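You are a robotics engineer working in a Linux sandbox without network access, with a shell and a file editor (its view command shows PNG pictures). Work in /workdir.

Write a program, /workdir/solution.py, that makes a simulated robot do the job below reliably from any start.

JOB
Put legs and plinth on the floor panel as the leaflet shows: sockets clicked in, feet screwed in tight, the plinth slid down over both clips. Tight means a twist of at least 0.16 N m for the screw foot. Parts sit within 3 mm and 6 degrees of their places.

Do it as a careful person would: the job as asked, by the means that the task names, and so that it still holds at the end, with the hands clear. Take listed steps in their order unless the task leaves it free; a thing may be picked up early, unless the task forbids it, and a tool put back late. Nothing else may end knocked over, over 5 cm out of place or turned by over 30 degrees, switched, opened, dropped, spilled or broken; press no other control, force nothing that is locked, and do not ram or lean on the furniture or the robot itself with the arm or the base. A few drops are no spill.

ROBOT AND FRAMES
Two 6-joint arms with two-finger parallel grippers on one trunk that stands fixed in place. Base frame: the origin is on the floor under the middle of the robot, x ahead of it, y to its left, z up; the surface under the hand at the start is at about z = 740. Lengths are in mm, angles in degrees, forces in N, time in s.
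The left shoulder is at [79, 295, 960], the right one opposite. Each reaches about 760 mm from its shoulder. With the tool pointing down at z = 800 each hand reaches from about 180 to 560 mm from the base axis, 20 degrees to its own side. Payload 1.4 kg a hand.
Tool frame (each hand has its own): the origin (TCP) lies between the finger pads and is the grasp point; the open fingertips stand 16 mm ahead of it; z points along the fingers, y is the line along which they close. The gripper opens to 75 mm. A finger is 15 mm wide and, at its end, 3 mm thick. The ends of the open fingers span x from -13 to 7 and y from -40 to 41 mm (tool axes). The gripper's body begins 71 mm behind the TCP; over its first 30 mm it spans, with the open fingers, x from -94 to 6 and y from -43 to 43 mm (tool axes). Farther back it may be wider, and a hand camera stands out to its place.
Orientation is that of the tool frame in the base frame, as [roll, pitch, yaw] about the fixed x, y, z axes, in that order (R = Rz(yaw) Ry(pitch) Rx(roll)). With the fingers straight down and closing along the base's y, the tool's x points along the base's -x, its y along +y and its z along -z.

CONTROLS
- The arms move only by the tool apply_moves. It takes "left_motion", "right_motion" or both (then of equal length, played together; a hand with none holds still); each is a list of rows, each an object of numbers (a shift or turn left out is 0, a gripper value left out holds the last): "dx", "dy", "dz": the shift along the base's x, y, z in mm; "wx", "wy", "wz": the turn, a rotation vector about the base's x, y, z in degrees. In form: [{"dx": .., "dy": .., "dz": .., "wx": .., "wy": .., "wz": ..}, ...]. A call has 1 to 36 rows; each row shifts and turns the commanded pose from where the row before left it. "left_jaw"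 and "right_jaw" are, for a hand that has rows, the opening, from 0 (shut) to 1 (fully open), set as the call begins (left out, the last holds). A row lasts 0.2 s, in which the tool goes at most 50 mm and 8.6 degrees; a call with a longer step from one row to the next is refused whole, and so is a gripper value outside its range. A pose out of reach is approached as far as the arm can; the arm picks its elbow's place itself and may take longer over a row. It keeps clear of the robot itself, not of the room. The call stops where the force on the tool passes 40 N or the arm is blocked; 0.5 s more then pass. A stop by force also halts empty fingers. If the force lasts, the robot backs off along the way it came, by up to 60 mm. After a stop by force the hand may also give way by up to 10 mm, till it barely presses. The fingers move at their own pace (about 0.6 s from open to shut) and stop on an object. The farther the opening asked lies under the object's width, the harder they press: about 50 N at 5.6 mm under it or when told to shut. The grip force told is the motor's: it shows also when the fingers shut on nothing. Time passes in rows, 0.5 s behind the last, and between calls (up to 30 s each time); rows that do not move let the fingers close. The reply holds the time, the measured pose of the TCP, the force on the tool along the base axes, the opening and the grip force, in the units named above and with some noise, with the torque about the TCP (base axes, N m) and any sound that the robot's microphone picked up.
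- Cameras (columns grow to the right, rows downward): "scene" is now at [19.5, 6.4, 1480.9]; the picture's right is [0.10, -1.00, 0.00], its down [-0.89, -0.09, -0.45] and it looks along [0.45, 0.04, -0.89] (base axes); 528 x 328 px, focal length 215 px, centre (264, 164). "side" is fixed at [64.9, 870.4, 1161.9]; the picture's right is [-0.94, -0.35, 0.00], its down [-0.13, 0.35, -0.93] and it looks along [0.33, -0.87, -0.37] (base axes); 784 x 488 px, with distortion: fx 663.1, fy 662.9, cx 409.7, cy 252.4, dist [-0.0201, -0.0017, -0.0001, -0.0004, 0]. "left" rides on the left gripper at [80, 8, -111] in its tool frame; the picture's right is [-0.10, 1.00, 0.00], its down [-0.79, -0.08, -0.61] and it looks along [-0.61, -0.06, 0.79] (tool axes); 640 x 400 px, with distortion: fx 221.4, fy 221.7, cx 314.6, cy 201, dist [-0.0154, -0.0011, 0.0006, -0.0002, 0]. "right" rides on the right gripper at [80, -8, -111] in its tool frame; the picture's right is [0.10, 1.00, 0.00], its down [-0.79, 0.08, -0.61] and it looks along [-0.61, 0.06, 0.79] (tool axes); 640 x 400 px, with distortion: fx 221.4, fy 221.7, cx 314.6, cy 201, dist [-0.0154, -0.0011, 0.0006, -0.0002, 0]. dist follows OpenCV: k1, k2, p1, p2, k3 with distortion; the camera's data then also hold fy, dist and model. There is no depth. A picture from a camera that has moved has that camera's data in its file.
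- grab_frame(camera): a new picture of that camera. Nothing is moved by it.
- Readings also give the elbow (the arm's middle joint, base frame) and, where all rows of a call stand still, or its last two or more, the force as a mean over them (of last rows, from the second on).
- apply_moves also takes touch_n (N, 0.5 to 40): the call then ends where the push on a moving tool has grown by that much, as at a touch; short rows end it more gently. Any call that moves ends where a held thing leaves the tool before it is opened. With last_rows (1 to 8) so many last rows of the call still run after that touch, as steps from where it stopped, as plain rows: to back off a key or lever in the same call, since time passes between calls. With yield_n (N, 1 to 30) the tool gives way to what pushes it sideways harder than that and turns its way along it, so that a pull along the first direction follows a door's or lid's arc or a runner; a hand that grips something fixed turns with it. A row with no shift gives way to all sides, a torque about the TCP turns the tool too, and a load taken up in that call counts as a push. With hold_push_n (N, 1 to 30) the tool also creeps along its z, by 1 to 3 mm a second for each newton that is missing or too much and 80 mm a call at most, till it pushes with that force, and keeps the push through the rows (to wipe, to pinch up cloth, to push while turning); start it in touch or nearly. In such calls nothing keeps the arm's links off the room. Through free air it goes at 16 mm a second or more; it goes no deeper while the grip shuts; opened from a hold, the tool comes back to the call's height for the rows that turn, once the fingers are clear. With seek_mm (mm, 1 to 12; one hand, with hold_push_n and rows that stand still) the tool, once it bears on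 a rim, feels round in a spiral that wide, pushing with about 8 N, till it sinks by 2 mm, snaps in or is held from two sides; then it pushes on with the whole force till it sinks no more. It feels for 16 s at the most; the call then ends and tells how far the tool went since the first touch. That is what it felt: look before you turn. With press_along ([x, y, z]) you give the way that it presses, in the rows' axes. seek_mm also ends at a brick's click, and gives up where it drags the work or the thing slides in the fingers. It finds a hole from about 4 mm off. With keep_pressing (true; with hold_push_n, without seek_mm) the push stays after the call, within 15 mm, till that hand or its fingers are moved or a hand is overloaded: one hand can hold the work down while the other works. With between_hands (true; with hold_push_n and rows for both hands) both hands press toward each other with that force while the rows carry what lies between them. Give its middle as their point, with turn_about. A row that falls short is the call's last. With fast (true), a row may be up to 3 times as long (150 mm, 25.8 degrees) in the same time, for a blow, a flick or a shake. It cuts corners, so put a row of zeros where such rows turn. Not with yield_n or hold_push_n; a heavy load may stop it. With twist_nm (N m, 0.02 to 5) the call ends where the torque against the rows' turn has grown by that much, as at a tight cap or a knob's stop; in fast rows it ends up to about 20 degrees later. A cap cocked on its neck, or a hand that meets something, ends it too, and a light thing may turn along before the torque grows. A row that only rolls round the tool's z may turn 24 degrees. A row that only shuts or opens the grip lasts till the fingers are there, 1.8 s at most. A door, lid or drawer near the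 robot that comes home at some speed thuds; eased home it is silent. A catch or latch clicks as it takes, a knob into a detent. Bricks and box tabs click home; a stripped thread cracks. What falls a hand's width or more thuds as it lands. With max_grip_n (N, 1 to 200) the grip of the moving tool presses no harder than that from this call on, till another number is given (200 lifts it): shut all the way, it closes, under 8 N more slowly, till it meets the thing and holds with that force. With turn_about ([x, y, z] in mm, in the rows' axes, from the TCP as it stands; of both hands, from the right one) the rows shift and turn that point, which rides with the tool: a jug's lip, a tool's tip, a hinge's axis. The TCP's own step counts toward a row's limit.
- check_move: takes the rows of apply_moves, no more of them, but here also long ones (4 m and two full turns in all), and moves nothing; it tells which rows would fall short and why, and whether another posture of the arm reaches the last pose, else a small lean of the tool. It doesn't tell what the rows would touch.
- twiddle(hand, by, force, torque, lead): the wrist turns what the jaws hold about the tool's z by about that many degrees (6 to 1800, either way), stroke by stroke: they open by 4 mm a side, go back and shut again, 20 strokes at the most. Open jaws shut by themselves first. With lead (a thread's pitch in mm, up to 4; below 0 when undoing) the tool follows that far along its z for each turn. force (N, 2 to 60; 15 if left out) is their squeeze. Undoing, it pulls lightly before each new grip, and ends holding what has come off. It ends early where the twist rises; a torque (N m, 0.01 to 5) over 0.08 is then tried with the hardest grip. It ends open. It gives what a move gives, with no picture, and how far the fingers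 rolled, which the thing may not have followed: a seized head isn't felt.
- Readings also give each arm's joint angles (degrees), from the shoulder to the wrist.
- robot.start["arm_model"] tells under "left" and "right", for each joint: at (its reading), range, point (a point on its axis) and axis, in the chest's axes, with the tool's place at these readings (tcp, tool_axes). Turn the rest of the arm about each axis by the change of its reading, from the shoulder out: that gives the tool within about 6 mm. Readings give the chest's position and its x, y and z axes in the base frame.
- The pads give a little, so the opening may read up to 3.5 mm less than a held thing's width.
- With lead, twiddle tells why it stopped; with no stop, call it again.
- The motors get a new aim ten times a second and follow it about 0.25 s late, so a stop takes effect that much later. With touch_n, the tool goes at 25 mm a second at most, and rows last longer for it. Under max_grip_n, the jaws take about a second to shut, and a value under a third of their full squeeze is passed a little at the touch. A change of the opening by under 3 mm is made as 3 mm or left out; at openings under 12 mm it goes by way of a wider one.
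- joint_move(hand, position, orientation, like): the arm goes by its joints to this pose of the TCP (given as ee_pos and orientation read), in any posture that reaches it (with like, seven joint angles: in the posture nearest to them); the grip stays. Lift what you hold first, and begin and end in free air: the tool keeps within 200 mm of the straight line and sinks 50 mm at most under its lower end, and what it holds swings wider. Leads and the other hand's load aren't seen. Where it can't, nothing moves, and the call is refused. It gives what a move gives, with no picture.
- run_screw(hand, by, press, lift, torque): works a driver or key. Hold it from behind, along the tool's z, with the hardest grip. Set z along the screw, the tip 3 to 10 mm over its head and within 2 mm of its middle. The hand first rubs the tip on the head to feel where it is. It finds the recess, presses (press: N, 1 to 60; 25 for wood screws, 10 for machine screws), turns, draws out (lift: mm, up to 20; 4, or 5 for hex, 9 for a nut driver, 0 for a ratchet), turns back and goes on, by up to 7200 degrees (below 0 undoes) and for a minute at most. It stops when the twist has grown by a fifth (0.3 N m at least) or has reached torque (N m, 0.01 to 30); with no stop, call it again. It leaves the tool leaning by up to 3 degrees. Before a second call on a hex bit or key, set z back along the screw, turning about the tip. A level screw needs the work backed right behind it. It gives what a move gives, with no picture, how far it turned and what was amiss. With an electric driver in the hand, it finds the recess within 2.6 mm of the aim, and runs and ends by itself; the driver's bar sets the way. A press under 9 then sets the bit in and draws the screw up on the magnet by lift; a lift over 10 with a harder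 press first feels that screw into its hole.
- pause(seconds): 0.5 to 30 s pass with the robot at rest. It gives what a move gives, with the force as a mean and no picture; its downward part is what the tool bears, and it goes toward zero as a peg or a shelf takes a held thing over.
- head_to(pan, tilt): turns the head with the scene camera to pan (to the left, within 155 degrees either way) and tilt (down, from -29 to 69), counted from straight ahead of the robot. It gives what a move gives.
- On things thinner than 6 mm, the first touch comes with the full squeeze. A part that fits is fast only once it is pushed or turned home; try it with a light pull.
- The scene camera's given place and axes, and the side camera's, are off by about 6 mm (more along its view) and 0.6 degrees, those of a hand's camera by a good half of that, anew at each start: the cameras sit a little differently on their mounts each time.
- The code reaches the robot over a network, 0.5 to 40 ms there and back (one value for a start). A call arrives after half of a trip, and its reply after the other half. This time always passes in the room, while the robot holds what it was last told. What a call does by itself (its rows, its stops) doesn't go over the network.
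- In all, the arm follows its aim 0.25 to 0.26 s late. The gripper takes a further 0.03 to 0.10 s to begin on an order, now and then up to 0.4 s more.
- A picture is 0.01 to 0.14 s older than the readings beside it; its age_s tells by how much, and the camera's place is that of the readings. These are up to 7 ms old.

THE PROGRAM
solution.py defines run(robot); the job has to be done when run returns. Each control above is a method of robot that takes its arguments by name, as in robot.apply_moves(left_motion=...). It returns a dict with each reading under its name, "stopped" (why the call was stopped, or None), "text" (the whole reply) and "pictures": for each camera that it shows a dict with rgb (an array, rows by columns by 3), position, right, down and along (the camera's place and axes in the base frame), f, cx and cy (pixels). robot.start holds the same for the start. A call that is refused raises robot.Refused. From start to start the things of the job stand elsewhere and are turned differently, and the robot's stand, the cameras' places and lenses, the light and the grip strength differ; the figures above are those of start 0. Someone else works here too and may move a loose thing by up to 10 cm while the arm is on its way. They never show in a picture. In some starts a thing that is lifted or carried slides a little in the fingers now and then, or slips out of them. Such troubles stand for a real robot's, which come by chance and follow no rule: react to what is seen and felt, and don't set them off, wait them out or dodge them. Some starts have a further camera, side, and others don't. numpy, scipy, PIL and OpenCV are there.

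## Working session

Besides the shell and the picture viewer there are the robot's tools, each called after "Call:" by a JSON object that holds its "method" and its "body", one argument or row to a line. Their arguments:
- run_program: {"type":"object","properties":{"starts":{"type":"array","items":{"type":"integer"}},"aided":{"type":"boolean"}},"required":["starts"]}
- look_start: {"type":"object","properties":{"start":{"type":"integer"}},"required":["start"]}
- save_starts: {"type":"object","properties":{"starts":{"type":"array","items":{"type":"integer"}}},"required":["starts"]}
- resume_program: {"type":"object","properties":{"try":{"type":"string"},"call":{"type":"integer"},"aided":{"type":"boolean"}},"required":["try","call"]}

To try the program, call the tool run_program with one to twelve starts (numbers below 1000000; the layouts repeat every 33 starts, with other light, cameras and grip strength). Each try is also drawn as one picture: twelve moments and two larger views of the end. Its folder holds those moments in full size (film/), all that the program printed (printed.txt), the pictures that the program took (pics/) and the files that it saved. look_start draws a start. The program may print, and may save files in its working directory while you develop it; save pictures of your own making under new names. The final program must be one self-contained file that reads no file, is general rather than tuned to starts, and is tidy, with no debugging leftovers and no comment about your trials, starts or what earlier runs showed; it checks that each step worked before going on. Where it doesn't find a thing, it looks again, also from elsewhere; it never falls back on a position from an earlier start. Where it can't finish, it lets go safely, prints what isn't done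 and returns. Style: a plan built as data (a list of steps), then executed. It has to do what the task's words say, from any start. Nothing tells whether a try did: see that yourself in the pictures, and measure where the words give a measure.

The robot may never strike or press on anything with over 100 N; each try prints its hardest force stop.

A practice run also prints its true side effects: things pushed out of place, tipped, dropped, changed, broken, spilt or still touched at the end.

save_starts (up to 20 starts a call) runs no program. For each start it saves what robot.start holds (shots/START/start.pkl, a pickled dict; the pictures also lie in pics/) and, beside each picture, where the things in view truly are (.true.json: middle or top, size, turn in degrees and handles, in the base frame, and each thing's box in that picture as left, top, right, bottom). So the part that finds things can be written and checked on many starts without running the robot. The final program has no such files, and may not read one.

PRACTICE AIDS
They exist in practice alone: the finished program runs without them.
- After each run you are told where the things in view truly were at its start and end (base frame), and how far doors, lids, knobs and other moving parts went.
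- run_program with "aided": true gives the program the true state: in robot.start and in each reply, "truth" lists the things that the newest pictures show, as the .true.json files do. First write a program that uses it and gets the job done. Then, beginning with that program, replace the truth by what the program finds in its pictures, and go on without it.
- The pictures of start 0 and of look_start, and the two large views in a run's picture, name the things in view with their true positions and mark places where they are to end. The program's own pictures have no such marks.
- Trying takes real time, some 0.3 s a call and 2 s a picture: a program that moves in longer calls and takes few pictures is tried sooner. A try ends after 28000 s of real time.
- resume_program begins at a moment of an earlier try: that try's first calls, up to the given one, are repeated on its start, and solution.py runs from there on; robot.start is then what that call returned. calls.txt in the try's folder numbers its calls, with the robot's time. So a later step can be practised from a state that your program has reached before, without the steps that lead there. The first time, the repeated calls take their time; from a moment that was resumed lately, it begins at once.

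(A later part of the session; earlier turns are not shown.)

Call:
{"method": "run_program", "body": {
  "starts": [1,2,3,4,5,6,7,8,9,10,11,12]
}}

```text
start 1: the program ran to its end; ended at 121 s after 61 calls; force stops 0; side effects: none; picture: runs/025_start1/film.png
truly, at the start (base frame, mm): floor panel middle [426.0, -7.0, 749.0], turned -88.0 degrees; leg tube middle [261.0, 266.0, 794.0], turned -50.0 degrees; plinth clip middle [613.0, -227.0, 747.0], turned 95.0 degrees; leg tube middle [374.0, 222.0, 795.0], turned -90.0 degrees; plinth clip middle [557.0, -337.0, 756.0], turned -41.0 degrees; leg tube middle [484.0, 185.0, 794.0], turned -49.0 degrees; leg tube middle [574.0, 282.0, 785.0], turned 0.0 degrees; short plinth middle [410.0, -403.0, 799.0], turned 0.0 degrees; leg socket middle [339.0, 447.0, 763.0], turned 110.0 degrees; leg socket middle [475.0, 395.0, 768.0], turned -90.0 degrees; leg socket middle [345.0, 308.0, 768.0], turned -90.0 degrees; leg socket middle [475.0, 308.0, 768.0], turned -90.0 degrees; screw foot middle [318.0, -223.0, 771.0], turned -90.0 degrees; screw foot middle [318.0, -310.0, 771.0], turned -90.0 degrees; screw foot middle [405.0, -223.0, 771.0], turned -90.0 degrees; screw foot middle [405.0, -310.0, 771.0], turned -90.0 degrees
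truly, at the end (base frame, mm): floor panel middle [426.0, -7.0, 749.0], turned -88.0 degrees; leg tube middle [261.0, 266.0, 794.0], turned -50.0 degrees; plinth clip middle [613.0, -227.0, 747.0], turned 95.0 degrees; leg tube middle [374.0, 222.0, 795.0], turned -90.0 degrees; plinth clip middle [557.0, -337.0, 756.0], turned -41.0 degrees; leg tube middle [484.0, 185.0, 794.0], turned -49.0 degrees; leg tube middle [574.0, 282.0, 785.0], turned 0.0 degrees; short plinth middle [410.0, -403.0, 799.0], turned 0.0 degrees; leg socket middle [339.0, 447.0, 763.0], turned 110.0 degrees; leg socket middle [475.0, 395.0, 768.0], turned -90.0 degrees; leg socket middle [345.0, 308.0, 768.0], turned -90.0 degrees; leg socket middle [475.0, 308.0, 768.0], turned -90.0 degrees; screw foot middle [318.0, -223.0, 771.0], turned -90.0 degrees; screw foot middle [318.0, -310.0, 771.0], turned -90.0 degrees; screw foot middle [405.0, -223.0, 771.0], turned -90.0 degrees; screw foot middle [405.0, -310.0, 771.0], turned -90.0 degrees

start 2: the program ran to its end; ended at 116 s after 61 calls; force stops 0; side effects: none; picture: runs/025_start2/film.png
truly, at the start (base frame, mm): floor panel middle [410.0, 0.0, 749.0], turned -90.0 degrees; leg tube middle [274.0, 383.0, 794.0], turned -21.0 degrees; plinth clip middle [627.0, -207.0, 747.0], turned -11.0 degrees; leg tube middle [344.0, 196.0, 794.0], turned -155.0 degrees; plinth clip middle [500.0, -310.0, 756.0], turned 90.0 degrees; leg tube middle [446.0, 222.0, 795.0], turned -90.0 degrees; leg tube middle [645.0, 217.0, 757.0], turned 90.0 degrees; short plinth middle [410.0, -403.0, 799.0], turned 0.0 degrees; leg socket middle [377.0, 374.0, 767.0], turned 102.0 degrees; leg socket middle [580.0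, 353.0, 758.0], turned 1.0 degrees; leg socket middle [345.0, 308.0, 768.0], turned -90.0 degrees; leg socket middle [475.0, 308.0, 768.0], turned -90.0 degrees; screw foot middle [318.0, -223.0, 771.0], turned -90.0 degrees; screw foot middle [314.0, -340.0, 770.0], turned -23.0 degrees; screw foot middle [456.0, -197.0, 770.0], turned -5.0 degrees; screw foot middle [405.0, -310.0, 771.0], turned -90.0 degrees
truly, at the end (base frame, mm): floor panel middle [410.0, 0.0, 749.0], turned -90.0 degrees; leg tube middle [274.0, 383.0, 794.0], turned -21.0 degrees; plinth clip middle [627.0, -207.0, 747.0], turned -11.0 degrees; leg tube middle [344.0, 196.0, 794.0], turned -155.0 degrees; plinth clip middle [500.0, -310.0, 756.0], turned 90.0 degrees; leg tube middle [446.0, 222.0, 795.0], turned -90.0 degrees; leg tube middle [645.0, 217.0, 757.0], turned 90.0 degrees; short plinth middle [410.0, -403.0, 799.0], turned 0.0 degrees; leg socket middle [377.0, 374.0, 767.0], turned 102.0 degrees; leg socket middle [580.0, 353.0, 758.0], turned 1.0 degrees; leg socket middle [345.0, 308.0, 768.0], turned -90.0 degrees; leg socket middle [475.0, 308.0, 768.0], turned -90.0 degrees; screw foot middle [318.0, -223.0, 771.0], turned -90.0 degrees; screw foot middle [314.0, -340.0, 770.0], turned -23.0 degrees; screw foot middle [456.0, -197.0, 770.0], turned -5.0 degrees; screw foot middle [405.0, -310.0, 771.0], turned -90.0 degrees

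start 3: the program ran to its end; ended at 118 s after 61 calls; force stops 0; side effects: none; picture: runs/025_start3/film.png
truly, at the start (base frame, mm): floor panel middle [440.0, 52.0, 749.0], turned -93.0 degrees; leg tube middle [443.0, 451.0, 794.0], turned 159.0 degrees; plinth clip middle [550.0, -175.0, 756.0], turned 90.0 degrees; leg tube middle [420.0, 285.0, 795.0], turned -91.0 degrees; plinth clip middle [619.0, -244.0, 754.0], turned 100.0 degrees; leg tube middle [528.0, 279.0, 794.0], turned -104.0 degrees; leg tube middle [645.0, 242.0, 785.0], turned -67.0 degrees; short plinth middle [460.0, -353.0, 799.0], turned 0.0 degrees; leg socket middle [344.0, 478.0, 767.0], turned 18.0 degrees; leg socket middle [615.0, 404.0, 763.0], turned 112.0 degrees; leg socket middle [392.0, 371.0, 768.0], turned -91.0 degrees; leg socket middle [522.0, 368.0, 768.0], turned -91.0 degrees; screw foot middle [368.0, -173.0, 771.0], turned -90.0 degrees; screw foot middle [368.0, -260.0, 771.0], turned -90.0 degrees; screw foot middle [455.0, -173.0, 771.0], turned -90.0 degrees; screw foot middle [455.0, -260.0, 771.0], turned -90.0 degrees
truly, at the end (base frame, mm): floor panel middle [440.0, 52.0, 749.0], turned -93.0 degrees; leg tube middle [443.0, 451.0, 794.0], turned 159.0 degrees; plinth clip middle [550.0, -175.0, 756.0], turned 90.0 degrees; leg tube middle [420.0, 285.0, 795.0], turned -91.0 degrees; plinth clip middle [619.0, -244.0, 754.0], turned 100.0 degrees; leg tube middle [528.0, 279.0, 794.0], turned -104.0 degrees; leg tube middle [645.0, 242.0, 785.0], turned -67.0 degrees; short plinth middle [460.0, -353.0, 799.0], turned 0.0 degrees; leg socket middle [344.0, 478.0, 767.0], turned 18.0 degrees; leg socket middle [615.0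, 404.0, 763.0], turned 112.0 degrees; leg socket middle [392.0, 371.0, 768.0], turned -91.0 degrees; leg socket middle [522.0, 368.0, 768.0], turned -91.0 degrees; screw foot middle [368.0, -173.0, 771.0], turned -90.0 degrees; screw foot middle [368.0, -260.0, 771.0], turned -90.0 degrees; screw foot middle [455.0, -173.0, 771.0], turned -90.0 degrees; screw foot middle [455.0, -260.0, 771.0], turned -90.0 degrees

start 4: the program ran to its end; ended at 122 s after 61 calls; force stops 0; side effects: none; picture: runs/025_start4/film.png
truly, at the start (base frame, mm): floor panel middle [410.0, 0.0, 749.0], turned -90.0 degrees; leg tube middle [285.0, 199.0, 794.0], turned 123.0 degrees; plinth clip middle [505.0, -220.0, 756.0], turned -114.0 degrees; leg tube middle [344.0, 199.0, 794.0], turned 16.0 degrees; plinth clip middle [556.0, -342.0, 756.0], turned -58.0 degrees; leg tube middle [429.0, 195.0, 794.0], turned 57.0 degrees; leg tube middle [653.0, 170.0, 757.0], turned 93.0 degrees; short plinth middle [438.0, -500.0, 752.0], turned 2.0 degrees; leg socket middle [379.0, 422.0, 767.0], turned -144.0 degrees; leg socket middle [522.0, 394.0, 768.0], turned -97.0 degrees; leg socket middle [348.0, 313.0, 768.0], turned -91.0 degrees; leg socket middle [457.0, 299.0, 768.0], turned -63.0 degrees; screw foot middle [364.0, -210.0, 770.0], turned 17.0 degrees; screw foot middle [318.0, -310.0, 771.0], turned -90.0 degrees; screw foot middle [479.0, -292.0, 770.0], turned -90.0 degrees; screw foot middle [405.0, -310.0, 771.0], turned -90.0 degrees
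truly, at the end (base frame, mm): floor panel middle [410.0, 0.0, 749.0], turned -90.0 degrees; leg tube middle [285.0, 199.0, 794.0], turned 123.0 degrees; plinth clip middle [505.0, -220.0, 756.0], turned -114.0 degrees; leg tube middle [344.0, 199.0, 794.0], turned 16.0 degrees; plinth clip middle [556.0, -342.0, 756.0], turned -58.0 degrees; leg tube middle [429.0, 195.0, 794.0], turned 57.0 degrees; leg tube middle [653.0, 170.0, 757.0], turned 93.0 degrees; short plinth middle [438.0, -500.0, 752.0], turned 2.0 degrees; leg socket middle [379.0, 422.0, 767.0], turned -144.0 degrees; leg socket middle [522.0, 394.0, 768.0], turned -97.0 degrees; leg socket middle [348.0, 313.0, 768.0], turned -91.0 degrees; leg socket middle [457.0, 299.0, 768.0], turned -63.0 degrees; screw foot middle [364.0, -210.0, 770.0], turned 17.0 degrees; screw foot middle [318.0, -310.0, 771.0], turned -90.0 degrees; screw foot middle [479.0, -292.0, 770.0], turned -90.0 degrees; screw foot middle [405.0, -310.0, 771.0], turned -90.0 degrees

start 5: the program ran to its end; ended at 118 s after 61 calls; force stops 0; side effects: none; picture: runs/025_start5/film.png
truly, at the start (base frame, mm): floor panel middle [460.0, 0.0, 749.0], turned -90.0 degrees; leg tube middle [341.0, 255.0, 794.0], turned 9.0 degrees; plinth clip middle [621.0, -221.0, 753.0], turned 166.0 degrees; leg tube middle [399.0, 192.0, 794.0], turned -6.0 degrees; plinth clip middle [612.0, -316.0, 756.0], turned 60.0 degrees; leg tube middle [506.0, 186.0, 794.0], turned -168.0 degrees; leg tube middle [636.0, 213.0, 785.0], turned -127.0 degrees; short plinth middle [460.0, -403.0, 799.0], turned 0.0 degrees; leg socket middle [435.0, 437.0, 763.0], turned -175.0 degrees; leg socket middle [575.0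, 392.0, 767.0], turned 148.0 degrees; leg socket middle [424.0, 291.0, 767.0], turned 115.0 degrees; leg socket middle [570.0, 297.0, 767.0], turned 7.0 degrees; screw foot middle [368.0, -223.0, 771.0], turned -90.0 degrees; screw foot middle [368.0, -310.0, 771.0], turned -90.0 degrees; screw foot middle [539.0, -210.0, 770.0], turned -139.0 degrees; screw foot middle [515.0, -302.0, 770.0], turned -45.0 degrees
truly, at the end (base frame, mm): floor panel middle [460.0, 0.0, 749.0], turned -90.0 degrees; leg tube middle [341.0, 255.0, 794.0], turned 9.0 degrees; plinth clip middle [621.0, -221.0, 753.0], turned 166.0 degrees; leg tube middle [399.0, 192.0, 794.0], turned -6.0 degrees; plinth clip middle [612.0, -316.0, 756.0], turned 60.0 degrees; leg tube middle [506.0, 186.0, 794.0], turned -168.0 degrees; leg tube middle [636.0, 213.0, 785.0], turned -127.0 degrees; short plinth middle [460.0, -403.0, 799.0], turned 0.0 degrees; leg socket middle [435.0, 437.0, 763.0], turned -175.0 degrees; leg socket middle [575.0, 392.0, 767.0], turned 148.0 degrees; leg socket middle [424.0, 291.0, 767.0], turned 115.0 degrees; leg socket middle [570.0, 297.0, 767.0], turned 7.0 degrees; screw foot middle [368.0, -223.0, 771.0], turned -90.0 degrees; screw foot middle [368.0, -310.0, 771.0], turned -90.0 degrees; screw foot middle [539.0, -210.0, 770.0], turned -139.0 degrees; screw foot middle [515.0, -302.0, 770.0], turned -45.0 degrees

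start 6: the program ran to its end; ended at 118 s after 61 calls; force stops 0; side effects: none; picture: runs/025_start6/film.png
truly, at the start (base frame, mm): floor panel middle [503.0, 3.0, 749.0], turned -91.0 degrees; leg tube middle [371.0, 271.0, 794.0], turned 30.0 degrees; plinth clip middle [722.0, -230.0, 747.0], turned 134.0 degrees; leg tube middle [474.0, 222.0, 795.0], turned -90.0 degrees; plinth clip middle [567.0, -237.0, 756.0], turned 179.0 degrees; leg tube middle [546.0, 222.0, 795.0], turned -90.0 degrees; leg tube middle [700.0, 208.0, 785.0], turned -117.0 degrees; short plinth middle [503.0, -413.0, 799.0], turned 0.0 degrees; leg socket middle [513.0, 400.0, 767.0], turned -156.0 degrees; leg socket middle [679.0, 386.0, 758.0], turned -22.0 degrees; leg socket middle [445.0, 308.0, 768.0], turned -90.0 degrees; leg socket middle [575.0, 308.0, 768.0], turned -90.0 degrees; screw foot middle [410.0, -232.0, 771.0], turned -90.0 degrees; screw foot middle [410.0, -319.0, 771.0], turned -90.0 degrees; screw foot middle [497.0, -232.0, 771.0], turned -90.0 degrees; screw foot middle [497.0, -319.0, 771.0], turned -90.0 degrees
truly, at the end (base frame, mm): floor panel middle [503.0, 3.0, 749.0], turned -91.0 degrees; leg tube middle [371.0, 271.0, 794.0], turned 30.0 degrees; plinth clip middle [722.0, -230.0, 747.0], turned 134.0 degrees; leg tube middle [474.0, 222.0, 795.0], turned -90.0 degrees; plinth clip middle [567.0, -237.0, 756.0], turned 179.0 degrees; leg tube middle [546.0, 222.0, 795.0], turned -90.0 degrees; leg tube middle [700.0, 208.0, 785.0], turned -117.0 degrees; short plinth middle [503.0, -413.0, 799.0], turned 0.0 degrees; leg socket middle [513.0, 400.0, 767.0], turned -156.0 degrees; leg socket middle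 [679.0, 386.0, 758.0], turned -22.0 degrees; leg socket middle [445.0, 308.0, 768.0], turned -90.0 degrees; leg socket middle [575.0, 308.0, 768.0], turned -90.0 degrees; screw foot middle [410.0, -232.0, 771.0], turned -90.0 degrees; screw foot middle [410.0, -319.0, 771.0], turned -90.0 degrees; screw foot middle [497.0, -232.0, 771.0], turned -90.0 degrees; screw foot middle [497.0, -319.0, 771.0], turned -90.0 degrees

start 7: the program ran to its end; ended at 114 s after 61 calls; force stops 0; side effects: none; picture: runs/025_start7/film.png
truly, at the start (base frame, mm): floor panel middle [410.0, 50.0, 749.0], turned -90.0 degrees; leg tube middle [289.0, 239.0, 794.0], turned -2.0 degrees; plinth clip middle [627.0, -138.0, 747.0], turned 123.0 degrees; leg tube middle [374.0, 272.0, 795.0], turned -90.0 degrees; plinth clip middle [485.0, -284.0, 756.0], turned -77.0 degrees; leg tube middle [521.0, 366.0, 794.0], turned -134.0 degrees; leg tube middle [580.0, 315.0, 785.0], turned -104.0 degrees; short plinth middle [432.0, -459.0, 752.0], turned -6.0 degrees; leg socket middle [336.0, 492.0, 763.0], turned 41.0 degrees; leg socket middle [501.0, 461.0, 768.0], turned -49.0 degrees; leg socket middle [306.0, 374.0, 767.0], turned -31.0 degrees; leg socket middle [437.0, 349.0, 767.0], turned 16.0 degrees; screw foot middle [309.0, -143.0, 770.0], turned 176.0 degrees; screw foot middle [318.0, -260.0, 771.0], turned -90.0 degrees; screw foot middle [482.0, -206.0, 770.0], turned -178.0 degrees; screw foot middle [405.0, -260.0, 771.0], turned -90.0 degrees
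truly, at the end (base frame, mm): floor panel middle [410.0, 50.0, 749.0], turned -90.0 degrees; leg tube middle [289.0, 239.0, 794.0], turned -2.0 degrees; plinth clip middle [627.0, -138.0, 747.0], turned 123.0 degrees; leg tube middle [374.0, 272.0, 795.0], turned -90.0 degrees; plinth clip middle [485.0, -284.0, 756.0], turned -77.0 degrees; leg tube middle [521.0, 366.0, 794.0], turned -134.0 degrees; leg tube middle [580.0, 315.0, 785.0], turned -104.0 degrees; short plinth middle [432.0, -459.0, 752.0], turned -6.0 degrees; leg socket middle [336.0, 492.0, 763.0], turned 41.0 degrees; leg socket middle [501.0, 461.0, 768.0], turned -49.0 degrees; leg socket middle [306.0, 374.0, 767.0], turned -31.0 degrees; leg socket middle [437.0, 349.0, 767.0], turned 16.0 degrees; screw foot middle [309.0, -143.0, 770.0], turned 176.0 degrees; screw foot middle [318.0, -260.0, 771.0], turned -90.0 degrees; screw foot middle [482.0, -206.0, 770.0], turned -178.0 degrees; screw foot middle [405.0, -260.0, 771.0], turned -90.0 degrees

start 8: the program ran to its end; ended at 117 s after 61 calls; force stops 0; side effects: none; picture: runs/025_start8/film.png
truly, at the start (base frame, mm): floor panel middle [344.0, 105.0, 749.0], turned -90.0 degrees; leg tube middle [252.0, 322.0, 795.0], turned -90.0 degrees; plinth clip middle [504.0, -105.0, 756.0], turned 132.0 degrees; leg tube middle [324.0, 322.0, 795.0], turned -90.0 degrees; plinth clip middle [493.0, -205.0, 756.0], turned 153.0 degrees; leg tube middle [396.0, 322.0, 795.0], turned -90.0 degrees; leg tube middle [506.0, 320.0, 794.0], turned -106.0 degrees; short plinth middle [438.0, -328.0, 799.0], turned -12.0 degrees; leg socket middle [257.0, 499.0, 767.0], turned -170.0 degrees; leg socket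 middle [526.0, 487.0, 758.0], turned 179.0 degrees; leg socket middle [295.0, 408.0, 768.0], turned -90.0 degrees; leg socket middle [425.0, 408.0, 768.0], turned -90.0 degrees; screw foot middle [277.0, -131.0, 771.0], turned -90.0 degrees; screw foot middle [277.0, -218.0, 771.0], turned -90.0 degrees; screw foot middle [364.0, -131.0, 771.0], turned -90.0 degrees; screw foot middle [414.0, -215.0, 770.0], turned 1.0 degrees
truly, at the end (base frame, mm): floor panel middle [344.0, 105.0, 749.0], turned -90.0 degrees; leg tube middle [252.0, 322.0, 795.0], turned -90.0 degrees; plinth clip middle [504.0, -105.0, 756.0], turned 132.0 degrees; leg tube middle [324.0, 322.0, 795.0], turned -90.0 degrees; plinth clip middle [493.0, -205.0, 756.0], turned 153.0 degrees; leg tube middle [396.0, 322.0, 795.0], turned -90.0 degrees; leg tube middle [506.0, 320.0, 794.0], turned -106.0 degrees; short plinth middle [438.0, -328.0, 799.0], turned -12.0 degrees; leg socket middle [257.0, 499.0, 767.0], turned -170.0 degrees; leg socket middle [526.0, 487.0, 758.0], turned 179.0 degrees; leg socket middle [295.0, 408.0, 768.0], turned -90.0 degrees; leg socket middle [425.0, 408.0, 768.0], turned -90.0 degrees; screw foot middle [277.0, -131.0, 771.0], turned -90.0 degrees; screw foot middle [277.0, -218.0, 771.0], turned -90.0 degrees; screw foot middle [364.0, -131.0, 771.0], turned -90.0 degrees; screw foot middle [414.0, -215.0, 770.0], turned 1.0 degrees

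start 9: the program ran to its end; ended at 117 s after 61 calls; force stops 0; side effects: none; picture: runs/025_start9/film.png
truly, at the start (base frame, mm): floor panel middle [510.0, 50.0, 749.0], turned -90.0 degrees; leg tube middle [394.0, 438.0, 794.0], turned -90.0 degrees; plinth clip middle [760.0, -170.0, 747.0], turned 6.0 degrees; leg tube middle [474.0, 272.0, 795.0], turned -90.0 degrees; plinth clip middle [670.0, -266.0, 753.0], turned -17.0 degrees; leg tube middle [536.0, 184.0, 774.0], turned 180.0 degrees; leg tube middle [674.0, 309.0, 785.0], turned 65.0 degrees; short plinth middle [510.0, -353.0, 799.0], turned 0.0 degrees; leg socket middle [498.0, 448.0, 767.0], turned -176.0 degrees; leg socket middle [606.0, 458.0, 768.0], turned 76.0 degrees; leg socket middle [445.0, 358.0, 768.0], turned -90.0 degrees; leg socket middle [575.0, 358.0, 768.0], turned -90.0 degrees; screw foot middle [412.0, -145.0, 770.0], turned 7.0 degrees; screw foot middle [585.0, -244.0, 770.0], turned -151.0 degrees; screw foot middle [505.0, -173.0, 771.0], turned -90.0 degrees; screw foot middle [497.0, -288.0, 770.0], turned 172.0 degrees
truly, at the end (base frame, mm): floor panel middle [510.0, 50.0, 749.0], turned -90.0 degrees; leg tube middle [394.0, 438.0, 794.0], turned -90.0 degrees; plinth clip middle [760.0, -170.0, 747.0], turned 6.0 degrees; leg tube middle [474.0, 272.0, 795.0], turned -90.0 degrees; plinth clip middle [670.0, -266.0, 753.0], turned -17.0 degrees; leg tube middle [536.0, 184.0, 774.0], turned 180.0 degrees; leg tube middle [674.0, 309.0, 785.0], turned 65.0 degrees; short plinth middle [510.0, -353.0, 799.0], turned 0.0 degrees; leg socket middle [498.0, 448.0, 767.0], turned -176.0 degrees; leg socket middle [606.0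, 458.0, 768.0], turned 76.0 degrees; leg socket middle [445.0, 358.0, 768.0], turned -90.0 degrees; leg socket middle [575.0, 358.0, 768.0], turned -90.0 degrees; screw foot middle [412.0, -145.0, 770.0], turned 7.0 degrees; screw foot middle [585.0, -244.0, 770.0], turned -151.0 degrees; screw foot middle [505.0, -173.0, 771.0], turned -90.0 degrees; screw foot middle [497.0, -288.0, 770.0], turned 172.0 degrees

start 10: the program ran to its end; ended at 117 s after 63 calls; force stops 0; side effects: none; picture: runs/025_start10/film.png
truly, at the start (base frame, mm): floor panel middle [538.0, 44.0, 749.0], turned -178.0 degrees; leg tube middle [365.0, 355.0, 794.0], turned 114.0 degrees; plinth clip middle [723.0, -172.0, 747.0], turned -145.0 degrees; leg tube middle [452.0, 243.0, 794.0], turned 165.0 degrees; plinth clip middle [619.0, -243.0, 756.0], turned -31.0 degrees; leg tube middle [564.0, 320.0, 794.0], turned -171.0 degrees; leg tube middle [708.0, 263.0, 785.0], turned 129.0 degrees; short plinth middle [510.0, -353.0, 799.0], turned 0.0 degrees; leg socket middle [448.0, 492.0, 763.0], turned 46.0 degrees; leg socket middle [672.0, 455.0, 763.0], turned -131.0 degrees; leg socket middle [495.0, 383.0, 767.0], turned 21.0 degrees; leg socket middle [684.0, 348.0, 758.0], turned -15.0 degrees; screw foot middle [418.0, -173.0, 771.0], turned -90.0 degrees; screw foot middle [411.0, -291.0, 770.0], turned 164.0 degrees; screw foot middle [505.0, -173.0, 771.0], turned -90.0 degrees; screw foot middle [505.0, -260.0, 771.0], turned -90.0 degrees
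truly, at the end (base frame, mm): floor panel middle [538.0, 44.0, 749.0], turned -178.0 degrees; leg tube middle [365.0, 355.0, 794.0], turned 114.0 degrees; plinth clip middle [723.0, -172.0, 747.0], turned -145.0 degrees; leg tube middle [452.0, 243.0, 794.0], turned 165.0 degrees; plinth clip middle [619.0, -243.0, 756.0], turned -31.0 degrees; leg tube middle [564.0, 320.0, 794.0], turned -171.0 degrees; leg tube middle [708.0, 263.0, 785.0], turned 129.0 degrees; short plinth middle [510.0, -353.0, 799.0], turned 0.0 degrees; leg socket middle [448.0, 492.0, 763.0], turned 46.0 degrees; leg socket middle [672.0, 455.0, 763.0], turned -131.0 degrees; leg socket middle [495.0, 383.0, 767.0], turned 21.0 degrees; leg socket middle [684.0, 348.0, 758.0], turned -15.0 degrees; screw foot middle [418.0, -173.0, 771.0], turned -90.0 degrees; screw foot middle [411.0, -291.0, 770.0], turned 164.0 degrees; screw foot middle [505.0, -173.0, 771.0], turned -90.0 degrees; screw foot middle [505.0, -260.0, 771.0], turned -90.0 degrees

start 11: the program ran to its end; ended at 122 s after 61 calls; force stops 0; side effects: none; picture: runs/025_start11/film.png
truly, at the start (base frame, mm): floor panel middle [437.0, 43.0, 749.0], turned -92.0 degrees; leg tube middle [310.0, 394.0, 794.0], turned 34.0 degrees; plinth clip middle [585.0, -177.0, 756.0], turned -133.0 degrees; leg tube middle [380.0, 238.0, 794.0], turned -163.0 degrees; plinth clip middle [533.0, -291.0, 756.0], turned -178.0 degrees; leg tube middle [518.0, 313.0, 794.0], turned 116.0 degrees; leg tube middle [632.0, 274.0, 785.0], turned 39.0 degrees; short plinth middle [537.0, -466.0, 753.0], turned -170.0 degrees; leg socket middle [383.0, 444.0, 768.0], turned -86.0 degrees; leg socket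 middle [569.0, 457.0, 767.0], turned -170.0 degrees; leg socket middle [390.0, 358.0, 768.0], turned -86.0 degrees; leg socket middle [605.0, 364.0, 763.0], turned 50.0 degrees; screw foot middle [368.0, -173.0, 771.0], turned -90.0 degrees; screw foot middle [368.0, -260.0, 771.0], turned -90.0 degrees; screw foot middle [485.0, -205.0, 770.0], turned 84.0 degrees; screw foot middle [461.0, -290.0, 770.0], turned 27.0 degrees
truly, at the end (base frame, mm): floor panel middle [437.0, 43.0, 749.0], turned -92.0 degrees; leg tube middle [310.0, 394.0, 794.0], turned 34.0 degrees; plinth clip middle [585.0, -177.0, 756.0], turned -133.0 degrees; leg tube middle [380.0, 238.0, 794.0], turned -163.0 degrees; plinth clip middle [533.0, -291.0, 756.0], turned -178.0 degrees; leg tube middle [518.0, 313.0, 794.0], turned 116.0 degrees; leg tube middle [632.0, 274.0, 785.0], turned 39.0 degrees; short plinth middle [537.0, -466.0, 753.0], turned -170.0 degrees; leg socket middle [383.0, 444.0, 768.0], turned -86.0 degrees; leg socket middle [569.0, 457.0, 767.0], turned -170.0 degrees; leg socket middle [390.0, 358.0, 768.0], turned -86.0 degrees; leg socket middle [605.0, 364.0, 763.0], turned 50.0 degrees; screw foot middle [368.0, -173.0, 771.0], turned -90.0 degrees; screw foot middle [368.0, -260.0, 771.0], turned -90.0 degrees; screw foot middle [485.0, -205.0, 770.0], turned 84.0 degrees; screw foot middle [461.0, -290.0, 770.0], turned 27.0 degrees

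start 12: the program ran to its end; ended at 120 s after 61 calls; force stops 0; side effects: none; picture: runs/025_start12/film.png
truly, at the start (base frame, mm): floor panel middle [378.0, 0.0, 749.0], turned -88.0 degrees; leg tube middle [214.0, 206.0, 794.0], turned -159.0 degrees; plinth clip middle [523.0, -205.0, 753.0], turned -89.0 degrees; leg tube middle [324.0, 222.0, 795.0], turned -90.0 degrees; plinth clip middle [450.0, -310.0, 756.0], turned 90.0 degrees; leg tube middle [594.0, 282.0, 757.0], turned 90.0 degrees; leg tube middle [466.0, 270.0, 794.0], turned 99.0 degrees; short plinth middle [386.0, -376.0, 799.0], turned 1.0 degrees; leg socket middle [228.0, 446.0, 763.0], turned -145.0 degrees; leg socket middle [537.0, 380.0, 758.0], turned -176.0 degrees; leg socket middle [295.0, 308.0, 768.0], turned -90.0 degrees; leg socket middle [387.0, 287.0, 767.0], turned -175.0 degrees; screw foot middle [268.0, -223.0, 771.0], turned -90.0 degrees; screw foot middle [268.0, -310.0, 771.0], turned -90.0 degrees; screw foot middle [374.0, -200.0, 770.0], turned 15.0 degrees; screw foot middle [368.0, -282.0, 770.0], turned 96.0 degrees
truly, at the end (base frame, mm): floor panel middle [378.0, 0.0, 749.0], turned -88.0 degrees; leg tube middle [214.0, 206.0, 794.0], turned -159.0 degrees; plinth clip middle [523.0, -205.0, 753.0], turned -89.0 degrees; leg tube middle [324.0, 222.0, 795.0], turned -90.0 degrees; plinth clip middle [450.0, -310.0, 756.0], turned 90.0 degrees; leg tube middle [594.0, 282.0, 757.0], turned 90.0 degrees; leg tube middle [466.0, 270.0, 794.0], turned 99.0 degrees; short plinth middle [386.0, -376.0, 799.0], turned 1.0 degrees; leg socket middle [228.0, 446.0, 763.0], turned -145.0 degrees; leg socket middle [537.0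, 380.0, 758.0], turned -176.0 degrees; leg socket middle [295.0, 308.0, 768.0], turned -90.0 degrees; leg socket middle [387.0, 287.0, 767.0], turned -175.0 degrees; screw foot middle [268.0, -223.0, 771.0], turned -90.0 degrees; screw foot middle [268.0, -310.0, 771.0], turned -90.0 degrees; screw foot middle [374.0, -200.0, 770.0], turned 15.0 degrees; screw foot middle [368.0, -282.0, 770.0], turned 96.0 degrees
```

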